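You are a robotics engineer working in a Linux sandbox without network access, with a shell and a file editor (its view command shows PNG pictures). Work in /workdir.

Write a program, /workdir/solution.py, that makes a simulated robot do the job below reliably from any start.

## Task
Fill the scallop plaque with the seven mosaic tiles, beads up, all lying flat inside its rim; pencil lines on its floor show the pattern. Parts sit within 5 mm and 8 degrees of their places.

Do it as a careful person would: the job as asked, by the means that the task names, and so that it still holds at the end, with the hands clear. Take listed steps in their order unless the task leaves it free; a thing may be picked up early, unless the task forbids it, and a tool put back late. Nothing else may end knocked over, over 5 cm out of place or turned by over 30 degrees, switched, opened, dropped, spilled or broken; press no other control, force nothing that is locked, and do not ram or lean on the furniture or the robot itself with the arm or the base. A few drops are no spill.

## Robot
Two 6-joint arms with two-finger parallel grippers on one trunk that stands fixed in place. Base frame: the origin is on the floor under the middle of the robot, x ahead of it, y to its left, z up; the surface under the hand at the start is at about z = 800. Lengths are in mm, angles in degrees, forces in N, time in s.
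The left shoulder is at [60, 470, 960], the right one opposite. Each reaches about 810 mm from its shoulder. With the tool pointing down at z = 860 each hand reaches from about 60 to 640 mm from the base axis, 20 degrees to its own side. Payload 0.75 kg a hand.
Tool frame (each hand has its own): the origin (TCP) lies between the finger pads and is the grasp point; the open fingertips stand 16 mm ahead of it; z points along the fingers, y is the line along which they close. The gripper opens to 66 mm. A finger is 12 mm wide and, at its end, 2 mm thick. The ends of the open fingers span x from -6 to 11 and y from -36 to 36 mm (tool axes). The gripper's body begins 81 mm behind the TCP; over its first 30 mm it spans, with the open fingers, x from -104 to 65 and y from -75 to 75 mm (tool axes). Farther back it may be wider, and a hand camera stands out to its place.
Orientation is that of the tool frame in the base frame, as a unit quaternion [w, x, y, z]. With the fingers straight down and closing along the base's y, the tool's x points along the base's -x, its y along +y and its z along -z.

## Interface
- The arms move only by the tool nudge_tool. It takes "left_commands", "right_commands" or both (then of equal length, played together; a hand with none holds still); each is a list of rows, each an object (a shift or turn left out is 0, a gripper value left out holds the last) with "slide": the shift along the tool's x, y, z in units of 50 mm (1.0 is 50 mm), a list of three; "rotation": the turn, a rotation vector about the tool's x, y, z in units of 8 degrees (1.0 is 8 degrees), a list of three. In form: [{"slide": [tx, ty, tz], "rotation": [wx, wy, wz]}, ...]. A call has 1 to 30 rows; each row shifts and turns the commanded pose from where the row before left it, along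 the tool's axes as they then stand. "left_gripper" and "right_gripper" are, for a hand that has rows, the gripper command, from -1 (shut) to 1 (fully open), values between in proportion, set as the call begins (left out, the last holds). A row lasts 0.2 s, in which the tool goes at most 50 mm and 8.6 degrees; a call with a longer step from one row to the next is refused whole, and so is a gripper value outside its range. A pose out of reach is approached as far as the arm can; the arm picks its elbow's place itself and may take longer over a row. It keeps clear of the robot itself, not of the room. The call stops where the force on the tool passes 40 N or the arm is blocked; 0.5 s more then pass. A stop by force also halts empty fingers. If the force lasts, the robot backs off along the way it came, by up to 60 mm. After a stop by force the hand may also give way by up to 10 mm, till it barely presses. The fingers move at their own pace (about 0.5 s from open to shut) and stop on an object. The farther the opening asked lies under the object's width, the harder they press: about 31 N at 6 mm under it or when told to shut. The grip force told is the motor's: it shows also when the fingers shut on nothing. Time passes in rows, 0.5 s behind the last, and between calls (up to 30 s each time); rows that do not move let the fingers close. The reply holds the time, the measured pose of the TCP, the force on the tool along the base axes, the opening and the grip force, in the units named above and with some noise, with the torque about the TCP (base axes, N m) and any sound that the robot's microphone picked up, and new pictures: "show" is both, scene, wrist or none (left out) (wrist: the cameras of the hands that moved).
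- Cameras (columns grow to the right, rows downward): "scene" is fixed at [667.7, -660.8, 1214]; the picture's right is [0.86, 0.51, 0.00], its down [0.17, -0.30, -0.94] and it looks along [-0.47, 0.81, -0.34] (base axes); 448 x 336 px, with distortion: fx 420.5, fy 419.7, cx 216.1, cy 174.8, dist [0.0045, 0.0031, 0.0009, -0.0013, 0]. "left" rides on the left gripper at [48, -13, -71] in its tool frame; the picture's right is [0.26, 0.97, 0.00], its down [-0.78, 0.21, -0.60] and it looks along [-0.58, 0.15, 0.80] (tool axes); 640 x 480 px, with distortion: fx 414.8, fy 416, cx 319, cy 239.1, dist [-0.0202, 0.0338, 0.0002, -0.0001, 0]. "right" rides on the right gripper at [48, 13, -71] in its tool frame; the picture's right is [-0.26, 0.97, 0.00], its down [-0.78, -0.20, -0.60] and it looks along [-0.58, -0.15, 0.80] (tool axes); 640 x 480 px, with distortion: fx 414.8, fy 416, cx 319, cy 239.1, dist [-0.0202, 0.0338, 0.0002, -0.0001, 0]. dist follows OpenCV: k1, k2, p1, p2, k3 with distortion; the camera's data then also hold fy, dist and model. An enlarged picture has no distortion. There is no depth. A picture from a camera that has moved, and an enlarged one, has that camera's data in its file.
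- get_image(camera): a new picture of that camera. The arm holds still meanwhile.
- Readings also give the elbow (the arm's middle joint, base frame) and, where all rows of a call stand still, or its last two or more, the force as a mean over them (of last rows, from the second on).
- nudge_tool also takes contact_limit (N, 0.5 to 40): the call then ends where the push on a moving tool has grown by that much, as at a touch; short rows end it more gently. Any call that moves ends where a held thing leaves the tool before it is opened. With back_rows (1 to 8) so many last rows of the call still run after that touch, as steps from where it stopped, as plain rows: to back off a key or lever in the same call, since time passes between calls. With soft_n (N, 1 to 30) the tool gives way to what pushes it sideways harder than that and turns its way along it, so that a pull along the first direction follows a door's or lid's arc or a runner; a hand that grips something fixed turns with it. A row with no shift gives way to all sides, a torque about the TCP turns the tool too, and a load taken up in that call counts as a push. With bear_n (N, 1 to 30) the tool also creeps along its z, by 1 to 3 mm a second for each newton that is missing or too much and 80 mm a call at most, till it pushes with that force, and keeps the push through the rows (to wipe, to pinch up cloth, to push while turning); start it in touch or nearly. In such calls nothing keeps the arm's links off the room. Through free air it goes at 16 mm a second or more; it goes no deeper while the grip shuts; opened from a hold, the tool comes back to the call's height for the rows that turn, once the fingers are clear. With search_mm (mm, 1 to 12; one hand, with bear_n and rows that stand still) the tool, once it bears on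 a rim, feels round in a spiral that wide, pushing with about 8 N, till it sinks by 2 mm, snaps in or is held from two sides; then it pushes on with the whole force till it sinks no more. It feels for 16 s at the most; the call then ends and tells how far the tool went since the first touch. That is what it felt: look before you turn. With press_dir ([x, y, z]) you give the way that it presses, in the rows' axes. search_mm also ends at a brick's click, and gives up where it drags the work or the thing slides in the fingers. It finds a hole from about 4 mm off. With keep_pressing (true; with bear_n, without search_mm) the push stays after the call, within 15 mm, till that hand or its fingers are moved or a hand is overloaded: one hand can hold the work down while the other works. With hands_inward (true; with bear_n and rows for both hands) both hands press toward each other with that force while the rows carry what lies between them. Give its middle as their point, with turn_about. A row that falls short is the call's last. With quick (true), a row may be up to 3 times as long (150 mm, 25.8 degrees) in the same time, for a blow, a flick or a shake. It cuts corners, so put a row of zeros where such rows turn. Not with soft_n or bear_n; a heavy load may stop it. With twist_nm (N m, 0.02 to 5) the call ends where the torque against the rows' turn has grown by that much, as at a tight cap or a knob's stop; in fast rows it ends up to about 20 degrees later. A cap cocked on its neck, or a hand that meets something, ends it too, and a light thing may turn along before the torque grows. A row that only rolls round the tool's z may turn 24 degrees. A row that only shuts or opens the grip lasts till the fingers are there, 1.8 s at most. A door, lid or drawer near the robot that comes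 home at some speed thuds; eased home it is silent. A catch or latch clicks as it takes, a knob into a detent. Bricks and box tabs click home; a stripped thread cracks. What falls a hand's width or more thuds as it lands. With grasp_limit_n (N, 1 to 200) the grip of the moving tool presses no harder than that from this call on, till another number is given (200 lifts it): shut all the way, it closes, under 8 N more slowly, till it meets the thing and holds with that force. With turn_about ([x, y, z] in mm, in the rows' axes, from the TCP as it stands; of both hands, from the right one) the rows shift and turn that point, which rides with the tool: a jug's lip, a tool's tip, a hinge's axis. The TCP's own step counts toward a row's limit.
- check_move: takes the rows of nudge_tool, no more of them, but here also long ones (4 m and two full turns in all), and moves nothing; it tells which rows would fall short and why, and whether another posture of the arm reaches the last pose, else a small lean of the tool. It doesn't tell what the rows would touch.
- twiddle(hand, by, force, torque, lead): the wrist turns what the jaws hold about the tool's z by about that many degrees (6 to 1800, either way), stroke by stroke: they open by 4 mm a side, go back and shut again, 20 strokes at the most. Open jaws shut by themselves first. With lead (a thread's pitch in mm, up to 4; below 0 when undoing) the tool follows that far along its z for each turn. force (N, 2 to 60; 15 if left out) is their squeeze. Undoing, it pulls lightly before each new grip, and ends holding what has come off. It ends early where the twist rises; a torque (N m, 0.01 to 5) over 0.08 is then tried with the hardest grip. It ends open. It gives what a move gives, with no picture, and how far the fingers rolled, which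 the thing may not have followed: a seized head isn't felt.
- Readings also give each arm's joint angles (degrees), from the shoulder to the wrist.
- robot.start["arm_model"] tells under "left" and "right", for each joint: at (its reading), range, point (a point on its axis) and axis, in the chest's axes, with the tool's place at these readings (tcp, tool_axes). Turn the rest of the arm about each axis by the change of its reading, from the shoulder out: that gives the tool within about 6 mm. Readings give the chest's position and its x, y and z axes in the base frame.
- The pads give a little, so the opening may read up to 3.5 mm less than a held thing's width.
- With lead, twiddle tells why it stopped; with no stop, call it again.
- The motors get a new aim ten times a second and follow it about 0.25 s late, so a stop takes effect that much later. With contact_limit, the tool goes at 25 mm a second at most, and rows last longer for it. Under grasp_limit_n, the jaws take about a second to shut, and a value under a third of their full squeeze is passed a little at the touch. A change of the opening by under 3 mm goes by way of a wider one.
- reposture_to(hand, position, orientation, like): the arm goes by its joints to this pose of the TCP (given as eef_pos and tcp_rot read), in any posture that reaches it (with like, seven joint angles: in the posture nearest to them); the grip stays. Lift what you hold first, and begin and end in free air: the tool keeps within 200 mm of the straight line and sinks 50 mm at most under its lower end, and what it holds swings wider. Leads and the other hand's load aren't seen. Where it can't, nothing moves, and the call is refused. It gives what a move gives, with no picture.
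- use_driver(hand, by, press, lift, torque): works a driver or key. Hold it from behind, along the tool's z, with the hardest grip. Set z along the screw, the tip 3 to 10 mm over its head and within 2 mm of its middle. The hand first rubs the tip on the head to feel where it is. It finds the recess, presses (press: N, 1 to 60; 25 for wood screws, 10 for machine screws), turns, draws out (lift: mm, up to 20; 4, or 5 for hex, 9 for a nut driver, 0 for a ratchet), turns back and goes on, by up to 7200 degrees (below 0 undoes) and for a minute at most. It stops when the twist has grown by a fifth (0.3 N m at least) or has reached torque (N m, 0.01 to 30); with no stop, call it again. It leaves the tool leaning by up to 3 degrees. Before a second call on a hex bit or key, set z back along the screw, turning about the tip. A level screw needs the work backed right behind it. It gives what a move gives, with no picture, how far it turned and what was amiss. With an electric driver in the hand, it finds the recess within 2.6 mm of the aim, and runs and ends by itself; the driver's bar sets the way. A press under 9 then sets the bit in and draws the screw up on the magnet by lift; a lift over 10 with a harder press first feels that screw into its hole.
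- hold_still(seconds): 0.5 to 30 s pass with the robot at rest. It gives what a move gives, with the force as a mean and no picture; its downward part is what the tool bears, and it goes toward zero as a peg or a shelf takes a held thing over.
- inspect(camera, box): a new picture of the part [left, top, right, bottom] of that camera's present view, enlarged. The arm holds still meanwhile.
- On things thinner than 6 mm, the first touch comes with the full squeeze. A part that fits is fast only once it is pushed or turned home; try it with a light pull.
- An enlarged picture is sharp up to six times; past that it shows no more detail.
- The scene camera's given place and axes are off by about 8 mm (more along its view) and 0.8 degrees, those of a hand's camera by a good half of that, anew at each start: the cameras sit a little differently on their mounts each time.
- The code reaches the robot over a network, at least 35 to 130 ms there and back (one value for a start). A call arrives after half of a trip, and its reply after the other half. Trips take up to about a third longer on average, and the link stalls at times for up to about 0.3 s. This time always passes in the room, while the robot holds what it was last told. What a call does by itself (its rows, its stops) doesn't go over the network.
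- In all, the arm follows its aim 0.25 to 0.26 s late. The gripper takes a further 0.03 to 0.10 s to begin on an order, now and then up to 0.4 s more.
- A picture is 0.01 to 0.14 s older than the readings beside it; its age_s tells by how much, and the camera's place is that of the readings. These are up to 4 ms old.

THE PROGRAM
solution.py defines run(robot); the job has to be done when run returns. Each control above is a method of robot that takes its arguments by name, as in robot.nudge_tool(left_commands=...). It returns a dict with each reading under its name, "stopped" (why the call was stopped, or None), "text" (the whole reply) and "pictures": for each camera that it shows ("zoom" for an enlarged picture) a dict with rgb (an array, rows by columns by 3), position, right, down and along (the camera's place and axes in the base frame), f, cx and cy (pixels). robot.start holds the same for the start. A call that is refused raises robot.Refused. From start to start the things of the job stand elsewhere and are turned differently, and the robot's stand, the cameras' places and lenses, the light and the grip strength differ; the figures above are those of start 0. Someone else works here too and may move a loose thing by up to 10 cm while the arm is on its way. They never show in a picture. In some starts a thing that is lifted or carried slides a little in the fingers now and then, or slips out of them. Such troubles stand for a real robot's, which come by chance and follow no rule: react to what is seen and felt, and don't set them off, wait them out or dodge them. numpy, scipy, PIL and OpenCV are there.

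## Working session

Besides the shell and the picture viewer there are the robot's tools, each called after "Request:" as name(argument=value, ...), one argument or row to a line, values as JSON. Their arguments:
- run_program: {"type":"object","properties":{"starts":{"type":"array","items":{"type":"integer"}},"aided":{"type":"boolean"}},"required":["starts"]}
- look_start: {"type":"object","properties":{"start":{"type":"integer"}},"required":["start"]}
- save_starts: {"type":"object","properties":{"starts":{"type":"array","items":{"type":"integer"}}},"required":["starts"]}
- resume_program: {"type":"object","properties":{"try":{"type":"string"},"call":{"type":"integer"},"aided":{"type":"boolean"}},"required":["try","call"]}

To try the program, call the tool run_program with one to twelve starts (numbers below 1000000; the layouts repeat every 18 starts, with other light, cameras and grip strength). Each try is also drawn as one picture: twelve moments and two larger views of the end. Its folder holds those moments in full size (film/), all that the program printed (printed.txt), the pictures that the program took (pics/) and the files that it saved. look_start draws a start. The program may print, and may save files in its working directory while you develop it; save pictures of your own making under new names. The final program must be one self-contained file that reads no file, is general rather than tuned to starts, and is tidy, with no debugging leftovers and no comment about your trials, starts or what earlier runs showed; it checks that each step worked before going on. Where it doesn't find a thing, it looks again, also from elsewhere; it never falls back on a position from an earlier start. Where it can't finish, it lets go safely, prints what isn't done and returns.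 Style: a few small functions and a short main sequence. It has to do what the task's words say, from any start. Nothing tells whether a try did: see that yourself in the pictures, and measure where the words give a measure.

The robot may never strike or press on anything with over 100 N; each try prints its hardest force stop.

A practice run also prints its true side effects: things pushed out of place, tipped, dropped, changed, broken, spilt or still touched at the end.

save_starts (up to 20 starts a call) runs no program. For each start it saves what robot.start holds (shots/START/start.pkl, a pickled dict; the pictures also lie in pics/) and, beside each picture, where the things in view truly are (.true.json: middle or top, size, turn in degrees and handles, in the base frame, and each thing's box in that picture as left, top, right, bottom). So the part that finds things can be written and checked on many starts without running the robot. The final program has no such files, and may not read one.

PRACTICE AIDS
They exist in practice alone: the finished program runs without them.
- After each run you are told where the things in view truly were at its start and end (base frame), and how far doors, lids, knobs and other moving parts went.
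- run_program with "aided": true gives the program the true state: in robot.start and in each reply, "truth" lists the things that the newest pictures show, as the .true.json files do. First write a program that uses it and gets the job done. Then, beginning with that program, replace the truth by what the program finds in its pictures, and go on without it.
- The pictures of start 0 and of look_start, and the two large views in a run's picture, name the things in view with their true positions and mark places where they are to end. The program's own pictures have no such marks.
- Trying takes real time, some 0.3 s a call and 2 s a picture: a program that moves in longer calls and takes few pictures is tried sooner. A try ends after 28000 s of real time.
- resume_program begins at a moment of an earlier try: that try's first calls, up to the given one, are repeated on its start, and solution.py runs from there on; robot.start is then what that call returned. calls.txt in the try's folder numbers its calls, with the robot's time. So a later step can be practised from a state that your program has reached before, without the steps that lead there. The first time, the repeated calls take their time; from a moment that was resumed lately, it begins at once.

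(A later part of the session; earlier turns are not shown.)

```bash
cd /workdir/dev; ls; cat build.sh; cat src/a_geo.py
```

```text
ba.py
ba_plaque.py
ba_tiles.py
ba_tiles2.py
base.py
build.sh
cells.py
col.py
core.py
crop.py
fing.py
geo.py
gl1.py
id1.py
id2.py
js.py
js2.py
m0.png
m1.png
m2.png
m3.png
m4.png
m5.png
mg.py
miss.py
mont.py
outl.py
ov.py
plaque_ba.pkl
rh.py
rim_stack.npy
scale.py
src
t1.py
t2.py
t3.py
t4.py
tiles_ba.pkl
track0.py
tv.py
v.png
v2.png
cd /workdir/dev/src; cat a_geo.py b_vis.py c_arm.py d_job.py > ../core.py
if [ "$1" = final ]; then cp ../core.py /workdir/solution.py; else cat ../core.py $1 z_dbg.py > /workdir/solution.py; fi
"""Fill the scallop plaque with its seven mosaic tiles.

Each tile is taken by its bead and guided into its cell by the hand's camera: models of the
tiles and of the plaque are fitted to the edges in the pictures. A tile that no arm can bring
to its cell in one go is set down on a free spot of the table and taken up anew.
Lengths are in mm, angles in degrees, and poses are 4 x 4 matrices.
"""
import itertools

import cv2
import numpy as np
from numpy.linalg import inv, norm
from scipy.optimize import minimize
from scipy.spatial.transform import Rotation


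class Setback(Exception):
    """A step did not work out; the tile has to be looked for and tried again."""


# ---------------------------------------------------------------- poses

def pose(shift=(0, 0, 0), turn=(0, 0, 0)):
    matrix = np.eye(4)
    matrix[:3, :3] = Rotation.from_rotvec(turn, degrees=True).as_matrix()
    matrix[:3, 3] = shift
    return matrix


def flat(x, y, z, yaw=0):
    return pose((x, y, z), (0, 0, yaw))


def up(height):
    return flat(0, 0, height)


def yaw_of(place):
    return np.degrees(np.arctan2(place[1, 0], place[0, 0]))


def between(a, b):
    """The shift and the turn that lead from pose a to pose b, in the axes of a."""
    step = inv(a) @ b
    return np.r_[step[:3, 3], Rotation.from_matrix(step[:3, :3]).as_rotvec(degrees=True)]


def apply(matrix, points):
    return points @ matrix[:3, :3].T + matrix[:3, 3]


def at_height(polygon, z):
    return np.c_[polygon, np.full(len(polygon), z)]


def circle(radius, corners):
    angle = np.arange(corners) * 2 * np.pi / corners
    return radius * np.c_[np.cos(angle), np.sin(angle)]


def mirrored(half):
    return np.r_[half, np.array(half)[::-1] * (-1, 1)]


def sides(polygon):
    """Outward normals and offsets of the sides of a counter-clockwise polygon."""
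    normals = (np.roll(polygon, -1, 0) - polygon)[:, ::-1] * (1, -1)
    normals /= norm(normals, axis=1, keepdims=True)
    return normals, (normals * polygon).sum(1)


# ---------------------------------------------------------------- the parts

TABLE, FLOOR, RIM = 800., 16., 22.5
THICK, BEAD, BEAD_TOP, BEAD_RADIUS, CAP_RADIUS = 6.5, 15., 22.8, 9., 5.
WELL = mirrored([(24.24, -65.46), (81.05, 2.94), (67.57, 31.88), (44.97, 53.4), (15.77, 65.05)])
SHELL = mirrored([
    (41.5, -78.7), (44.7, -75.5), (44.7, -58.3), (89.2, -4.7), (91.6, -.4), (92.1, 3.6), (89.2, 12.1), (89.7, 15.8),
    (89.3, 21), (87, 26.6), (84.4, 29.9), (79.1, 34), (76.3, 38.9), (72.7, 42.8), (69.6, 51), (65.7, 55.1),
    (60.9, 57.8), (54.9, 59.4), (49.6, 63.5), (46, 65.1), (41.8, 70.2), (36.3, 73.7), (30.7, 75), (22.7, 74.3),
    (18.9, 75.6), (12.4, 76.3), (7.5, 79.2), (2.5, 80.7)])
HUBS = np.array([(-28.75, -34.99), (21.68, -24.39), (23.42, 5.98), (20.11, 11.01), (-10.78, 20.53), (-23.21, 12.44)])
SPOKES = np.array([(-37.48, -45.33), (38.18, -45.62), (79.6, 5.96), (40.56, 55.46), (-13.53, 64.79), (-68.3, 23.73)])
# name: hue, chroma, place of the bead and outline of the tile in the plaque; in the order of laying
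TILES = {
    'yellow': (89, 48, (1.2, -47.1), [(-23.9, -64.7), (23.9, -64.7), (38.6, -47), (21.5, -24.9), (-28.5, -35.4), (-38.4, -47.2)]),
    'teal': (192, 25, (-48.7, -6.1), [(-70.5, 23.8), (-80.2, 3.1), (-39.1, -46.4), (-29.2, -34.8), (-23.8, 12.1)]),
    'blue': (273, 26, (45.3, -13.3), [(39.3, -46.2), (80.2, 3.1), (79.1, 5.5), (23.9, 5.5), (22.2, -24.2)]),
    'purple': (304, 35, (-34.5, 36), [(-14, 64.3), (-15.6, 64.3), (-44.6, 52.8), (-66.9, 31.4), (-70.1, 24.7), (-23.3, 13), (-11.3, 20.8)]),
    'orange': (52, 44, (48.1, 23.9), [(78.6, 6.5), (66.9, 31.4), (44.6, 52.8), (40.6, 54.3), (20.7, 11.1), (23.7, 6.5)]),
    'green': (140, 36, (10.1, 41.2), [(39.7, 54.7), (15.6, 64.3), (-13, 64.3), (-10.3, 20.9), (19.8, 11.6)]),
    'pink': (24, 25, (-3, -7.3), [(-28.2, -34.4), (21.2, -24), (22.9, 5.8), (19.8, 10.6), (-10.7, 20), (-22.7, 12.1)]),
}
COLOUR = {name: tile[:2] for name, tile in TILES.items()} | {'gold': (88, 42), 'wood': (91, 13)}
CELL = {name: flat(*tile[2], FLOOR) for name, tile in TILES.items()}
OUTLINE = {name: np.subtract(tile[3], tile[2]) for name, tile in TILES.items()}
FINGER = np.array([(-6.6, 33.85, -4.3), (-1.3, 32.75, 15.2), (8.6, 32.75, 15.2), (8.6, 34.35, 15.2), (13, 41.4, -4.3)])


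def edge_points(path, closed=True, trim=1.2, facing=(-1, 1)):
    """Points along a path, with its direction; the channel of an edge is higher to its left.

    The edge counts only where the cosine between its right side and the way to the eye is in facing.
    """
    rows = []
    for a, b in zip(path, np.roll(path, -1, 0) if closed else path[1:]):
        length = norm(b - a)
        way = (b - a) / length
        spots = np.arange(trim + (length - 2 * trim) % 1.5 / 2, length - trim, 1.5) if trim else [length / 2]
        rows += [np.r_[a + way * spot, way, facing] for spot in spots]
    return np.array(rows)


def prism(polygon, bottom, top, grow=0.):
    """A convex solid as rows of planes (normal, offset)."""
    normals, offsets = sides(polygon)
    return np.r_[np.c_[normals, 0 * offsets, offsets + grow], [(0, 0, 1, top + grow), (0, 0, -1, grow - bottom)]]


def plaque_edges():
    strokes = [*zip(HUBS, np.roll(HUBS, -1, 0)), *zip(HUBS, SPOKES)]
    parts = [edge_points(at_height(WELL[::-1], RIM))]
    for stroke in strokes:
        for line in np.array(stroke), np.array(stroke[::-1]):
            parts.append(edge_points(at_height(line - .45 * sides(line)[0][0], FLOOR + .3), False, 3))
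    return {'light': np.concatenate(parts), 'wood': edge_points(at_height(SHELL, RIM))}


def tile_edges(name):
    """The glazed sides lose their colour at a grazing view; then the colour ends at the upper edge."""
    slab = [edge_points(at_height(OUTLINE[name], z), facing=facing) for z, facing in ((THICK, (-1, .45)), (0, (.36, 1)))]
    return {name: np.concatenate(slab), 'gold': edge_points(at_height(circle(CAP_RADIUS, 30), BEAD_TOP), trim=0)}


def solids(name, grow):
    if name == 'plaque':
        inner = zip(WELL, np.roll(WELL, -1, 0))
        return [prism(np.array([a, a * 1.12, b * 1.12, b]), 0, RIM, -.3) for a, b in inner]
    return [prism(OUTLINE[name], 0, THICK, grow), prism(circle(BEAD_RADIUS + 1, 10), THICK, BEAD_TOP - .5)]


EDGES = {name: tile_edges(name) for name in TILES} | {'plaque': plaque_edges()}
EDGES['fingers'] = {'dark': np.r_[edge_points(FINGER[::-1], False, .6), edge_points(FINGER * (1, -1, 1), False, .6)]}
```

```bash
cd /workdir/dev; cat src/b_vis.py
```

```text
# ---------------------------------------------------------------- seeing

def white_of(picture):
    rgb = picture['rgb'].reshape(-1, 3) / 255
    level = rgb.min(1)
    return np.median(rgb[level >= np.percentile(level, 80)], 0)


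def camera_of(picture):
    axes = np.c_[picture['right'], picture['down'], picture['along']]
    return pose(picture['position'], Rotation.from_matrix(axes).as_rotvec(degrees=True))


class View:
    """A picture without distortion and colour cast, with the pose of its camera."""

    def __init__(self, picture, white, correction=np.eye(4)):
        f, cx, cy, rgb = picture['f'], picture['cx'], picture['cy'], picture['rgb']
        self.lens = np.array([(f, 0, cx), (0, f, cy), (0, 0, 1.)])
        lens = np.array([(f, 0, cx), (0, picture.get('fy', f), cy), (0, 0, 1.)])
        maps = cv2.initUndistortRectifyMap(lens, picture.get('dist'), None, self.lens, rgb.shape[1::-1], cv2.CV_32F)
        rgb = cv2.remap(np.float32(rgb / 255 * .8 / white), *maps, cv2.INTER_LINEAR, borderMode=cv2.BORDER_REPLICATE)
        self.lab = cv2.cvtColor(cv2.GaussianBlur(rgb, (0, 0), .7), cv2.COLOR_RGB2Lab)
        self.chroma = norm(self.lab[..., 1:], axis=2)
        dark = np.uint8((self.lab[..., 0] < 28) & (self.chroma < 7) | (self.lab[..., 0] < 14))
        self.hidden = cv2.dilate(cv2.morphologyEx(dark, cv2.MORPH_OPEN, np.ones((9, 9))), np.ones((9, 9))) > 0
        self.camera = correction @ camera_of(picture)
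        self.channels = {'dark': -self.lab[..., 0] / 40}

    def channel(self, name):
        """How much of a colour each pixel has; NaN where the robot hides the view."""
        if name not in self.channels:
            if name == 'light':
                level = self.lab[..., 0] / 30
            elif name == 'tinted':
                level = self.chroma / 16
            else:
                hue, chroma = COLOUR[name]
                turned = (self.lab[..., 1] + 1j * self.lab[..., 2]) * np.exp(-1j * np.radians(hue))
                level = np.clip((turned.real - 1.3 * np.maximum(abs(turned.imag) - 3, 0)) / chroma, 0, 1.3)
                level += (name == 'wood') * self.lab[..., 0] / 30
            self.channels[name] = np.float32(np.where(self.hidden, np.nan, level))
        return self.channels[name]

    def project(self, points):
        rays = apply(inv(self.camera), points) @ self.lens.T
        return rays[..., :2] / np.maximum(rays[..., 2:], 1)

    def sample(self, image, pixels):
        return cv2.remap(image, np.float32(pixels), None, cv2.INTER_LINEAR, borderValue=np.nan)


def in_sight(points, eye, blockers):
    """Which points can be seen from the eye past the given (name, pose, growth) of things."""
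    clear = np.ones(len(points), bool)
    for name, place, grow in blockers:
        start, end = apply(inv(place), points), apply(inv(place), eye)
        for planes in solids(name, grow):
            slope = (end - start) @ planes[:, :3].T + 1e-9
            cut = (planes[:, 3] - start @ planes[:, :3].T) / slope
            clear &= np.where(slope < 0, cut, 0).max(1).clip(0) >= np.where(slope > 0, cut, 1).min(1)
    return clear


def edge_offsets(view, channel, points, ways, reach):
    """For edge points in camera axes: the way to the picture's edge, its gradient and its weight."""
    slant = points[:, :2] / points[:, 2:]
    normal = (ways[:, :2] - slant * ways[:, 2:])[:, ::-1] * (-1, 1)
    normal /= norm(normal, axis=1, keepdims=True)
    scale = view.lens[0, 0] / points[:, 2:]
    sigma = np.maximum(reach * scale, 1.1)
    steps = np.linspace(-3, 3, 41) * sigma
    pixels = (slant * view.lens[0, 0] + view.lens[:2, 2])[:, None] + steps[..., None] * normal[:, None]
    profile = view.sample(view.channel(channel), pixels)
    drop = np.nan_to_num(-np.diff(profile) - .012 * np.diff(steps)).clip(0)
    steps = (steps[:, 1:] + steps[:, :-1]) / 2
    pull = drop * np.exp(-.5 * (steps / sigma) ** 2)
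    mass = pull.sum(1)
    offset = (pull * steps).sum(1) / (mass + 1e-6) / scale[:, 0]
    weight = np.where(np.isnan(profile[:, 20]), np.nan, mass ** 2 / (mass ** 2 + .15 ** 2))
    return offset, np.c_[normal, -(normal * slant).sum(1)], weight


def fit(view, guess, members, slack, reach=4., around=None):
    """Fit a rigid group of things, {name: pose in the group}, to the edges in a view.

    slack tells how far the guess may be off along and about each axis, and around holds other
    things that may be in the way. Gives the pose, the share of the edge points in sight that
    lie on an edge, and their number.
    """
    parts = [(channel, apply(spot, edge[:, :3]), edge[:, 3:6] @ spot[:3, :3].T, edge[:, 6:])
             for name, spot in members.items() for channel, edge in EDGES[name].items()]
    points, along, facing = (np.concatenate(column) for column in list(zip(*parts))[1:])
    place, firmness = guess, np.diag(.7 ** 2 / np.square(slack))
    for step, sigma in enumerate(np.r_[np.geomspace(reach, .3, 14), [.3] * 4]):
        to_camera = inv(view.camera) @ place
        if step % 6 == 0:
            eye = inv(to_camera)[:3, 3]
            blockers = [(name, spot, -.3) for name, spot in members.items() if name != 'fingers']
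            blockers += [(name, inv(place) @ spot, margin) for name, (spot, margin) in (around or {}).items()]
            cosine = np.cross(eye - points, along)[:, 2] / norm(eye - points, axis=1)
            seen = in_sight(points, eye, blockers) & (cosine >= facing[:, 0]) & (cosine <= facing[:, 1])
        found = [edge_offsets(view, channel, apply(to_camera, spots), ways @ to_camera[:3, :3].T, sigma)
                 for channel, spots, ways, _ in parts]
        offset, gradient, weight = map(np.concatenate, zip(*found))
        used = seen & ~np.isnan(weight)
        gradient = gradient @ to_camera[:3, :3]
        rows = np.c_[gradient, np.radians(np.cross(points, gradient))][used]
        weighted = rows.T * weight[used]
        change = np.linalg.solve(weighted @ rows + firmness, weighted @ offset[used] + firmness @ between(place, guess))
        place = place @ pose(change[:3], change[3:])
    return place, weight[used].sum() / (used.sum() + 10), int(used.sum())


def fit_held(view, tool, name, held, reach):
    """Fit a tile whose bead lies between the finger pads; gives its pose in the tool and the share found."""
    x, _, z = apply(held, np.array([0, 0, BEAD]))
    pivot = pose((x, 0, z), (0, np.degrees(np.arctan2(held[0, 2], held[2, 2])), 0))
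    seat = flat(0, 0, -BEAD, yaw_of(inv(pivot) @ held))
    place, share, _ = fit(view, tool @ pivot, {name: seat}, np.array((1, .3, 1, .2, 1, 2)) * reach, reach)
    return inv(tool) @ place @ seat, share


def guesses(view, name, near, radius):
    """Places near a point where the colours look like the thing lying flat, the best first."""
    if name == 'plaque':
        outline, channel, top, pitch, hole = SHELL, 'tinted', RIM - 4, 4., 0
    else:
        outline, channel, top, pitch, hole = OUTLINE[name], name, THICK, 2., 6
    half, count = 28, int(radius / pitch) + 28
    grid = np.stack(np.meshgrid(*[np.arange(-count, count + 1) * pitch] * 2, [top]), -1)[:, :, 0] + near
    ground = np.nan_to_num((view.sample(view.channel(channel), view.project(grid)) - .38) * 4).clip(-1, 1)
    peaks = []
    for yaw in range(0, 360, 8):
        corners = apply(flat(0, 0, 0, yaw), at_height(outline, 0))[:, :2] / pitch + half
        inside = cv2.fillPoly(np.zeros((2 * half + 1,) * 2, np.float32), [np.int32(corners * 16)], 1, shift=4)
        stamp = cv2.circle(2 * inside - cv2.dilate(inside, np.ones((9, 9))), (half, half), hole, 0, -1)
        _, score, _, (i, j) = cv2.minMaxLoc(cv2.matchTemplate(ground, stamp / abs(stamp).sum(), cv2.TM_CCORR))
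        peaks.append((score, flat(*grid[j + half, i + half] - (0, 0, top), yaw)))
    tops = [now for before, now, after in zip(peaks[-1:] + peaks, peaks, peaks[1:] + peaks)
            if now[0] >= max(before[0], after[0])]
    tops.sort(key=lambda peak: -peak[0])
    return [place for score, place in tops[:5] if score > max(.35, tops[0][0] - .2)]


def locate(view, name, near, radius, members=None, expected=None, around=None):
    """The best fit of a thing near a point, as (pose, share of its edges found), or None."""
    members = members or {name: np.eye(4)}
    starts = [(guess, 0) for guess in guesses(view, name, near, radius)]
    starts += [(expected, .06)] if expected is not None else []
    best = None, 0
    for guess, credit in starts:
        place, share, count = fit(view, guess, members, (20, 20, 12, 3, 3, 15), 5. if name == 'plaque' else 3., around)
        if share + credit > best[1] and count > (200 if name == 'plaque' else 80) and abs(place[2, 3] - TABLE - 10) < 40:
            best = place, share + credit
    return best if best[1] > .56 else None
```

```bash
cd /workdir/dev; cat src/c_arm.py
```

```text
# ---------------------------------------------------------------- the arms

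SHOULDER = {'left': (60, 470, 960), 'right': (60, -470, 960)}
UPPER_ARM, FOREARM, HAND = 305.94, 300., 200.
LOWEST, HIGHEST = np.array([(-170, -85, 4, -170, 8, -174), (170, 80.5, 160, 170, 125, 174)])
DOWN = pose(turn=(0, 180, 0))
WIDE, NARROW = 66, 31


def joints(side, tools):
    """Swing, lift, bend, roll, pitch and spin of an arm for tool poses; the bend is 0 out of reach."""
    x, y, z = np.moveaxis(tools[..., :3, 3] - HAND * tools[..., :3, 2] - SHOULDER[side], -1, 0)
    bend = np.arccos(np.clip((x * x + y * y + z * z - UPPER_ARM ** 2 - FOREARM ** 2) / (2 * UPPER_ARM * FOREARM), -1, 1))
    lift = np.arctan2(np.hypot(x, y), z) - np.arctan2(FOREARM * np.sin(bend), UPPER_ARM + FOREARM * np.cos(bend))
    swing = np.arctan2(y, x)
    forearm = Rotation.from_euler('ZY', np.stack([swing, lift + bend], -1).reshape(-1, 2)).inv().as_matrix()
    hand = forearm.reshape(*x.shape, 3, 3) @ tools[..., :3, :3]
    roll, spin = np.arctan2(hand[..., 1, 2], hand[..., 0, 2]), np.arctan2(hand[..., 2, 1], -hand[..., 2, 0])
    return np.degrees(np.stack([swing, lift, bend, roll, np.arccos(hand[..., 2, 2].clip(-1, 1)), spin], -1))


def tool_at(side, angles):
    swing, lift, bend, roll, pitch, spin = angles
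    return (flat(*SHOULDER[side], swing) @ pose(turn=(0, lift, 0)) @ pose((0, 0, UPPER_ARM), (0, bend, 0))
            @ flat(0, 0, FOREARM, roll) @ pose(turn=(0, pitch, 0)) @ flat(0, 0, HAND, spin))


class Arm:
    """One arm with its camera. It sags, so its aim is corrected from the readings."""

    def __init__(self, robot, side):
        self.robot, self.side = robot, side
        self.read(robot.start)
        self.white = white_of(robot.start['pictures'][side])
        self.mount = inv(self.tool) @ camera_of(robot.start['pictures'][side])
        self.mount_error = np.eye(4)
        self.aim = None

    def read(self, reply):
        w, *axis = reply[self.side + '_tcp_rot']
        self.tool = pose(reply[self.side + '_eef_pos'], Rotation.from_quat([*axis, w]).as_rotvec(degrees=True))
        self.angles = joints(self.side, self.tool)
        self.gap = reply[self.side + '_finger_gap']
        return reply

    def view(self, picture):
        self.tool = camera_of(picture) @ inv(self.mount)
        self.angles = joints(self.side, self.tool)
        return View(picture, self.white, self.tool @ self.mount_error @ inv(self.tool))

    def look(self):
        return self.view(self.robot.get_image(camera=self.side)['pictures'][self.side])

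    def look_closely(self, point, half):
        """An enlarged view round a point, reaching half pixels to each side."""
        column, row = self.look().project(point[None])[0].clip((half, .75 * half), (640 - half, 480 - .75 * half))
        box = [int(column - half), int(row - .75 * half), int(column + half), int(row + .75 * half)]
        return self.view(self.robot.inspect(camera=self.side, box=box)['pictures']['zoom'])

    def calibrate(self, view):
        """Learn from the open fingers how the camera sits on its mount."""
        fingers, share, _ = fit(view, self.tool, {'fingers': np.eye(4)}, (4, 4, 4, .2, .2, .2), 5.)
        if share > .7:
            self.mount_error = inv(fingers) @ self.tool @ self.mount_error
        return share > .7

    def take_over(self):
        """Give the arm a known aim, a little above where it is."""
        goal = up(15) @ self.tool
        *axis, w = Rotation.from_matrix(goal[:3, :3]).as_quat().tolist()
        self.aim = joints(self.side, goal)
        try:
            self.read(self.robot.reposture_to(hand=self.side, position=goal[:3, 3].tolist(), orientation=[w, *axis]))
        except self.robot.Refused:
            self.aim = self.angles

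    def steer(self, aim, gap=None, speed=200., rest=0):
        """Move the aim evenly in the joints, and set the fingers' opening."""
        aim = np.clip(aim, LOWEST, HIGHEST)
        for count in itertools.count(1):
            path = [tool_at(self.side, angles) for angles in np.linspace(self.aim, aim, count + 1)]
            steps = np.array([between(a, b) for a, b in zip(path, path[1:])])
            if norm(steps[:, :3], axis=1).max() <= speed / 5 and norm(steps[:, 3:], axis=1).max() <= 8.4:
                break
        rows = [{'slide': (step[:3] / 50).tolist(), 'rotation': (step[3:] / 8).tolist()} for step in steps] + [{}] * rest
        grip = {} if gap is None else {self.side + '_gripper': 2 * gap / WIDE - 1}
        self.aim = aim
        for first in range(0, len(rows), 30):
            reply = self.read(self.robot.nudge_tool(**{self.side + '_commands': rows[first:first + 30]}, **grip))
            if reply['stopped']:
                self.take_over()
                raise Setback(f"the {self.side} arm was stopped: {reply['stopped']}")

    def grip(self, gap):
        self.steer(self.aim, gap, rest=3)

    def step(self, goal, **options):
        """One move that makes up for the difference between the reading and the goal."""
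        angles = joints(self.side, goal)
        if angles[2] == 0 or abs(angles - angles.clip(LOWEST, HIGHEST)).max() > 3:
            raise Setback(f'the {self.side} arm does not reach there')
        lead = (self.aim - self.angles).clip(-4, 4)
        self.steer(angles + lead, **options)

    def go(self, goal, within=5., tries=3, **options):
        for _ in range(tries):
            self.step(goal, **options)
            if norm(between(goal, self.tool) * (1, 1, 1, .5, .5, .5)) < within:
                break

    def rise(self, height, **options):
        self.go(up(height) @ self.tool, **options)

    def touch_down(self, goal):
        """Sink toward the goal in short steps until the hand no longer follows; tells if it met something."""
        lead, stalls = self.aim - self.angles, -3
        while self.tool[2, 3] > goal[2, 3] and stalls < 2:
            height = self.tool[2, 3]
            self.step(up(height - 4 - goal[2, 3]) @ goal)
            if height - self.tool[2, 3] > 2:
                lead, stalls = self.aim - self.angles, 0
            else:
                stalls += 1
        self.steer(joints(self.side, up(2) @ self.tool) + lead)
        return stalls == 2


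# ---------------------------------------------------------------- planning

YAWS, LEANS = np.array(list(itertools.product(range(0, 360, 15), (0, 9, -9, 17, -17, 24, -24, -30, -35)))).T
ATTITUDES = np.array([flat(0, 0, 0, yaw) @ DOWN @ pose(turn=(0, lean, 0)) for yaw, lean in zip(YAWS, LEANS)])
GRASPS = np.array([up(THICK + 10 + .05 * abs(lean)) @ attitude @ flat(-3, 0, -10) for attitude, lean in zip(ATTITUDES, LEANS)])
CARRY = 62


def viewpoints(distance):
    """Tool poses, one for each attitude, from which a point shows above the fingers."""
    return up(15) @ ATTITUDES @ flat(.36 * distance - 48, 0, 71 - .93 * distance)


def strain(side, tools):
    """How awkward tool poses are for an arm; infinite where the joints have no room to spare."""
    angles = joints(side, tools)
    room = ((angles > LOWEST + (5, 5, 13, 5, 17, 9)) & (angles < HIGHEST - (5, 3, 5, 60, 3, 9))).all(-1)
    return np.where(room, (np.maximum(45 - angles[..., 2], 0) / 14) ** 2 + (angles[..., 5] / 150) ** 4, np.inf)


def efforts(side, places):
    """For tile poses and each grasp: the effort of working there, and the spin of the wrist."""
    places = places[..., None, :, :]
    poses = places @ GRASPS, up(CARRY) @ places @ GRASPS, places @ viewpoints(190)
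    effort = np.max([strain(side, tools) for tools in poses], 0) + (LEANS / np.where(LEANS < 0, 17, 22)) ** 2
    return effort, joints(side, poses[0])[..., 5]


def carrying(start, end):
    """The cost of carrying a tile with each grasp, from the efforts at both ends."""
    twist = abs(start[1] - end[1])
    return 2 + start[0] + end[0] + twist / 200 + np.where(twist > 110, abs(LEANS), 0)


def laying(side, plaque, name):
    """The efforts at a cell; grasps count less whose camera looks on from over the plaque."""
    effort, spin = efforts(side, plaque @ CELL[name])
    facing = ATTITUDES[:, :2, 0] @ CELL[name][:2, 3] / 50
    return 2 * effort + (1 + facing) * .8, spin


def route(place, plaque, name, spots, penalty):
    """The first leg of a tile's cheapest way to its cell: (cost, side, grasp, spot or None)."""
    stops = np.array([flat(x, y, TABLE, yaw) for x, y in spots for yaw in range(0, 360, 30)]).reshape(-1, 4, 4)
    first, options, onward = {}, [], []
    for side in SHOULDER:
        effort, spin = efforts(side, place)
        start, end, stop = (effort + penalty[side], spin), laying(side, plaque, name), efforts(side, stops)
        direct = carrying(start, end)
        options.append((direct.min(), side, direct.argmin(), None))
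        first[side] = carrying(start, stop)
        onward.append(carrying(stop, end).min(1))
    for side, cost in first.items() if len(stops) else ():
        cost = cost + np.min(onward, 0).clip(0, 60)[:, None] + 2
        stop, grasp = np.unravel_index(cost.argmin(), cost.shape)
        options.append((cost.min(), side, grasp, stops[stop]))
    return min(options, key=lambda option: option[0])


def clearances(name, place, laid):
    """The gaps that a tile at a place in the plaque leaves to the rim's sides and to the laid tiles."""
    def corners(tile, spot):
        return apply(spot, at_height(OUTLINE[tile], 0))[:, :2]

    def beyond(polygon, points):
        normals, offsets = sides(polygon)
        return (points @ normals.T - offsets).min(0).max()

    own, (normals, offsets) = corners(name, place), sides(WELL)
    others = [corners(other, spot) for other, spot in laid.items() if other != name]
    return np.r_[(offsets - own @ normals.T).min(0), [max(beyond(own, other), beyond(other, own)) for other in others]]


def best_place(name, cost):
    """The pose near a tile's cell with the least cost(pose, its offset from the cell)."""
    def at(x):
        return CELL[name] @ flat(x[0], x[1], 0, x[2])

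    simplex = np.r_[np.zeros((1, 3)), np.eye(3)]
    return at(minimize(lambda x: cost(at(x), x), np.zeros(3), method='Nelder-Mead', options={'initial_simplex': simplex}).x)


def entry_place(name, laid):
    """Where a tile goes down with the most room on all sides."""
    return best_place(name, lambda place, x: np.exp(-2 * clearances(name, place, laid)).sum() + .001 * x @ x)


def snug_place(name, laid):
    """Where a tile leaves the most room to the cells that are still empty."""
    def cost(place, x):
        coming = {other: CELL[other] for other in TILES if other not in laid and other != name}
        room = np.exp(-.7 * clearances(name, place, coming)[len(WELL):]).sum()
        return room + 3 * (np.minimum(clearances(name, place, laid), 0) ** 2).sum() + .01 * x @ x

    return best_place(name, cost)
```

```bash
cd /workdir/dev; cat src/d_job.py; cat src/z_dbg.py
```

```text
# ---------------------------------------------------------------- the job

LOOKOUTS = {'left': [(400, 150), (400, 380), (560, 150), (560, 380), (260, 200), (260, 420), (400, 560)],
            'right': [(380, -160), (380, 40), (540, -160), (540, 40), (240, -100), (380, -360), (540, -340)]}
GROUND = np.stack(np.meshgrid(np.arange(150, 600, 10.), np.arange(-350, 550, 10.), [TABLE]), -1)[:, :, 0]


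class Job:
    """What is known of the table, and the steps that get one tile after the other into the plaque."""

    def __init__(self, robot):
        self.arms = {side: Arm(robot, side) for side in SHOULDER}
        self.places = {}
        self.laid = {}
        self.bare = np.zeros(GROUND.shape[:2], bool)
        self.penalty = {name: {side: np.zeros(len(GRASPS)) for side in SHOULDER} for name in TILES}
        self.held = None
        for arm in self.arms.values():
            arm.calibrated = arm.calibrate(arm.view(robot.start['pictures'][arm.side]))
            self.scan(arm.view(robot.start['pictures'][arm.side]))
        for arm in self.arms.values():
            arm.take_over()

    def group(self):
        return {'plaque': np.eye(4), **self.laid}

    def missing(self):
        return [name for name in ('plaque', *TILES) if name not in self.places and name not in self.laid]

    def scan(self, view):
        """Note the missing things that a view shows, and where the table is bare."""
        for name in self.missing():
            found = locate(view, name, (430, 100, TABLE), 450, self.group() if name == 'plaque' else None)
            if found and found[1] > .62:
                self.places[name] = flat(*found[0][:2, 3], TABLE, np.degrees(np.arctan2(found[0][1, 0], found[0][0, 0])))
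        pixels = view.project(GROUND)
        self.bare |= (view.sample(view.channel('light'), pixels) > 1.8) & (view.sample(view.channel('tinted'), pixels) < .5)

    def free_spots(self, name):
        """Spots on the table with room for a tile."""
        disc = cv2.getStructuringElement(cv2.MORPH_ELLIPSE, (11, 11)).astype(np.float32)
        free = cv2.filter2D(np.float32(self.bare), -1, disc / disc.sum(), borderType=cv2.BORDER_CONSTANT) > .95
        for other, place in self.places.items():
            free &= norm(GROUND - place[:3, 3], axis=2) > (0 if other == name else 155 if other == 'plaque' else 100)
        return GROUND[::3, ::3][free[::3, ::3] & (GROUND[::3, ::3, 0] < 520)][:, :2]

    def use(self, side):
        """The arm of this side, with the other one out of its way."""
        for arm in self.arms.values():
            if arm.side != side:
                self.park(arm)
        return self.arms[side]

    def park(self, arm):
        rest = flat(330, SHOULDER[arm.side][1], 1040) @ DOWN
        if norm(between(rest, arm.tool)[:3]) > 80:
            arm.step(rest, gap=WIDE)

    def survey_from(self, arm, point, distance):
        """Take the arm to where its camera has a point in view from above."""
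        tools = flat(*point[:2], TABLE) @ viewpoints(distance)
        cost = strain(arm.side, tools) + abs(LEANS - 17) / 15 + abs(joints(arm.side, tools)[:, 5] - arm.angles[5]) / 150
        if np.isfinite(cost.min()):
            arm.step(tools[cost.argmin()], gap=WIDE, rest=1)
        return np.isfinite(cost.min())

    def survey(self, at_least=0):
        """Look over the table with both hands until every thing is found."""
        for side, points in LOOKOUTS.items():
            for index, point in enumerate(points):
                if (index < at_least or index < 4 and self.missing()) and self.survey_from(self.use(side), point, 340):
                    self.scan(self.arms[side].look())

    def find_tile(self, arm, name, radius):
        around = {other: (self.places['plaque'] @ spot, -.3) for other, spot in self.group().items()}
        near = self.places.pop(name)
        found = locate(arm.look(), name, (*near[:2, 3], near[2, 3]), radius, expected=near)
        if not found:
            raise Setback(f'the {name} tile is not where it was')
        self.places[name] = found[0]
        return found[0]

    def pick(self, arm, name, grasp, target):
        """Take a tile by its bead and lift it; tells whether the grasp still suited the tile."""
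        arm.go(self.places[name] @ viewpoints(190)[grasp], 8, 2, gap=WIDE, rest=1)
        place = self.find_tile(arm, name, 130)
        if not np.isfinite(carrying(efforts(arm.side, place), efforts(arm.side, target))[grasp]):
            return False
        arm.go(up(26) @ place @ GRASPS[grasp], 4, 2, rest=1)
        place = self.find_tile(arm, name, 60)
        arm.go(up(20) @ place @ GRASPS[grasp], 2.5, gap=NARROW + 6)
        arm.go(up(4) @ place @ GRASPS[grasp], 2, 1, speed=60)
        for _ in range(3):
            arm.go(place @ GRASPS[grasp], 1.5, speed=60)
            place = self.find_tile(arm, name, 20)
            if norm(between(place @ GRASPS[grasp], arm.tool)[:3]) < 2:
                break
        arm.grip(0)
        self.held = inv(arm.tool) @ place
        self.held[1, 3] -= apply(self.held, np.array([0, 0, 15]))[1]
        arm.go(up(CARRY) @ arm.tool, speed=120)
        self.check_hold(arm, name, arm.look())
        return True

    def check_hold(self, arm, name, view):
        """Measure how the tile sits in the fingers."""
        place, share, _ = fit(view, arm.tool @ self.held, {name: np.eye(4)}, (3, 3, 3, 4, 4, 5), 2.5)
        if arm.gap < 10 or share < .45:
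            raise Setback(f'the {name} tile is not in the hand')
        self.held = inv(arm.tool) @ place
        return place

    def carry(self, arm, place, **options):
        arm.go(place @ inv(self.held), **options)

    def let_go(self, arm, name):
        self.places[name] = arm.tool @ self.held
        arm.grip(NARROW)
        self.held = None
        arm.rise(32, speed=100)

    def set_down(self, arm, name, spot):
        self.carry(arm, up(CARRY) @ spot)
        self.carry(arm, up(22) @ spot, tries=1)
        if not arm.touch_down(up(-30) @ spot @ inv(self.held)):
            raise Setback('no table was felt')
        self.let_go(arm, name)
        arm.rise(45, tries=2)

    def track(self, arm, name, reach):
        """Look at the held tile and the plaque; gives the tile's pose in the plaque."""
        view = arm.look()
        tile = self.check_hold(arm, name, view)
        slack = np.array((1, 1, 1, .3, .3, .4)) * reach
        offsets = itertools.product((0, -reach, reach), repeat=2) if reach > 5 else [(0, 0)]
        fits = [fit(view, self.places['plaque'] @ flat(x, y, 0), self.group(), slack, min(reach, 5), {name: (tile, 1.5)})
                for x, y in offsets]
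        plaque, share, count = max(fits, key=lambda found: found[1] * found[2] ** .5)
        if share < .5:
            raise Setback('the plaque is not where it was')
        self.places['plaque'] = plaque
        return inv(plaque) @ tile

    def guide(self, arm, name, place, within, tries, reach=2):
        """Bring the held tile to a pose in the plaque by sight; gives what is left of the way."""
        for _ in range(tries):
            self.carry(arm, self.places['plaque'] @ place, within=within, speed=60)
            error = between(place, self.track(arm, name, reach))
            if norm(error * (1, 1, .4, .2, .2, .5)) < within * 1.3:
                break
        return error

    def lay(self, arm, name):
        """Put the held tile into its cell and push it snug."""
        entry = entry_place(name, self.laid)
        self.carry(arm, up(CARRY - 10) @ self.places['plaque'] @ entry, rest=1)
        self.track(arm, name, 14)
        self.guide(arm, name, up(30) @ entry, 2.5, 2, 4)
        for _ in range(5):
            self.guide(arm, name, up(14) @ entry, 1.5, 1)
            self.guide(arm, name, up(THICK + 2.5) @ entry, .6, 3)
            self.carry(arm, self.places['plaque'] @ up(-1) @ entry, tries=1, speed=30)
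            error = between(entry, self.track(arm, name, 2))
            if error[2] < 3 and norm(error[3:5]) < 4:
                break
        else:
            raise Setback(f'the {name} tile does not go in')
        if len(self.laid) < len(TILES) - 1:
            self.guide(arm, name, snug_place(name, self.laid), .5, 2)
        self.let_go(arm, name)

    def inspect(self, arm, name):
        """Look at the plaque from above and keep as laid the tiles that lie flat in their cells."""
        tiles = {**self.laid, name: inv(self.places['plaque']) @ self.places.pop(name)}
        arm.rise(40, tries=1, gap=WIDE)
        self.survey_from(arm, self.places['plaque'][:2, 3], 300)
        view = arm.look_closely(self.places['plaque'][:3, 3], 190)
        found = locate(view, 'plaque', (*self.places['plaque'][:2, 3], TABLE), 60, {'plaque': np.eye(4), **tiles}, self.places['plaque'])
        if not found:
            raise Setback('the plaque is not where it was')
        plaque = self.places['plaque'] = found[0]
        self.laid = {}
        for tile, spot in tiles.items():
            around = {other: (plaque @ place, -.3) for other, place in {'plaque': np.eye(4), **tiles}.items() if other != tile}
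            free, share, _ = fit(view, plaque @ spot, {tile: np.eye(4)}, (3, 3, 2, 5, 5, 4), 2., around)
            error = between(plaque @ CELL[tile], free)
            if share > .45 and norm(error[:2]) < 4 and abs(error[5]) < 6 and norm(error[3:5]) < 3.5:
                level = plaque @ CELL[tile] @ flat(*error[:2], 0, error[5])
                self.laid[tile] = inv(plaque) @ fit(view, level, {tile: np.eye(4)}, (3, 3, .01, .01, .01, 4), 1., around)[0]
            elif share > .45:
                self.places[tile] = free

    def advance(self, name):
        """Bring a tile one leg nearer to its cell."""
        plaque = self.places['plaque']
        cost, side, grasp, spot = route(self.places[name], plaque, name, self.free_spots(name), self.penalty[name])
        if not np.isfinite(cost):
            raise Setback(f'the {name} tile is out of reach')
        self.arm = arm = self.use(side)
        if self.pick(arm, name, grasp, plaque @ CELL[name] if spot is None else spot):
            if spot is None:
                self.lay(arm, name)
                self.inspect(arm, name)
            else:
                self.set_down(arm, name, spot)


def run(robot):
    job = Job(robot)
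    job.survey(2)
    for _ in range(25):
        todo = [name for name in TILES if name not in job.laid]
        if not todo or job.missing():
            break
        try:
            job.advance(todo[0])
        except Setback as setback:
            print(setback)
            break
    print('laid', list(job.laid), 'missing', job.missing())


# ---------------------------------------------------------------- development logging
import pickle, time, traceback, sys
np.set_printoptions(precision=1, suppress=True, linewidth=220)
_L = dict(calls=[], fits=[], notes=[]); _n = [0]; _t = [0.]; _txt = open('trace.txt', 'w')
def note(*a):
    print(f'[{_n[0]} {_t[0]:.0f}]', *a, file=_txt, flush=True)
class _Robot:
    def __init__(s, r): s._r = r; s.start = r.start; s.Refused = r.Refused
    def __getattr__(s, name):
        def call(**k):
            r = getattr(s._r, name)(**k); _n[0] += 1; _t[0] = r.get('t', _t[0])
            for c, p in (r.get('pictures') or {}).items(): p['tag'] = (_n[0], c)
            _L['calls'].append((name, k, {a: b for a, b in r.items() if a != 'pictures'}))
            if r['stopped'] or 'ound' in r['text']: note('TEXT', r['stopped'], [l for l in r['text'].split('\n') if 'ound' in l][:2])
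            return r
        return call
_vinit = View.__init__
def _view(s, picture, white, correction=np.eye(4)):
    _vinit(s, picture, white, correction); s.tag = picture.get('tag'); s.args = ({k: v for k, v in picture.items() if k != 'rgb'}, white, correction)
    s.png = cv2.imencode('.png', picture['rgb'])[1]
    _L.setdefault('views', {})[s.tag] = (s.args, s.png)
View.__init__ = _view
_fit = fit
def fit(view, guess, members, slack, reach=4., around=None):
    r = _fit(view, guess, members, slack, reach, around)
    _L['fits'].append((view.tag, sys._getframe(1).f_code.co_name, guess, members, slack, reach, around, r))
    return r
def _wrap(cls, name, after):
    f = getattr(cls, name) if cls else globals()[name]
    def g(*a, **k):
        r = f(*a, **k); after(r, *a, **k); return r
    setattr(cls, name, g) if cls else globals().__setitem__(name, g)
def _xyz(T): return between(np.eye(4), T)
_wrap(Arm, 'step', lambda r, s, goal, **k: note('   step', s.side[0], goal[:3, 3], 'err', s.tool[:3, 3] - goal[:3, 3], goal[:3, :3] @ between(goal, s.tool)[3:], 'lead', (s.aim - s.angles).round(2).tolist(), 'F', _L['calls'][-1][2].get(s.side + '_contact_force'), s.gap))
_wrap(None, 'route', lambda r, place, plaque, name, spots, *a: note('ROUTE', name, _xyz(place), len(spots), 'cost %.1f' % r[0], r[1], YAWS[r[2]], LEANS[r[2]], None if r[3] is None else _xyz(r[3])))
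_wrap(None, 'locate', lambda r, view, name, *a, **k: r and note(' locate', name, _xyz(r[0]), '%.2f' % r[1]))
_wrap(Job, 'check_hold', lambda r, s, arm, name, view: note(' hold', name, 'bead', apply(s.held, np.array([0, 0, 16.5])), 'axis', np.degrees(s.held[:2, 2]), 'yaw %.1f' % np.degrees(np.arctan2(s.held[1, 0], -s.held[0, 0])), '%.2f' % _L['fits'][-1][-1][1], _L['fits'][-1][-1][2]))
_wrap(Job, 'track', lambda r, s, arm, name, reach: note(' track', name, between(CELL[name], r), 'clear %.1f' % clearances(name, r, s.laid).min(), 'plaque', _xyz(s.places['plaque']), '%.2f' % _L['fits'][-1][-1][1], _L['fits'][-1][-1][2]))
_wrap(None, 'entry_place', lambda r, name, laid: note('ENTRY', name, between(CELL[name], r)[[0, 1, 5]], 'clear %.2f' % clearances(name, r, laid).min()))
_wrap(None, 'snug_place', lambda r, name, laid: note('SNUG', name, between(CELL[name], r)[[0, 1, 5]]))
_wrap(Job, 'inspect', lambda r, s, *a: note('LAID', *[f'{n} {between(CELL[n], p)[[0, 1, 5]]} {clearances(n, p, s.laid).min():.1f};' for n, p in s.laid.items()]))
_sinit = Setback.__init__
def _setback(s, *a): _sinit(s, *a); note('SETBACK', *a)
Setback.__init__ = _setback
_run = run
def run(robot):
    for c, p in robot.start['pictures'].items(): p['tag'] = (0, c)
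    t0 = time.time()
    try: _run(_Robot(robot))
    except Exception: traceback.print_exc(); note(traceback.format_exc())
    print('calls', _n[0], 'robot s', _t[0], 'real s', round(time.time() - t0), 'cpu', round(time.process_time()))
    pickle.dump(_L, open('log.pkl', 'wb'))
```

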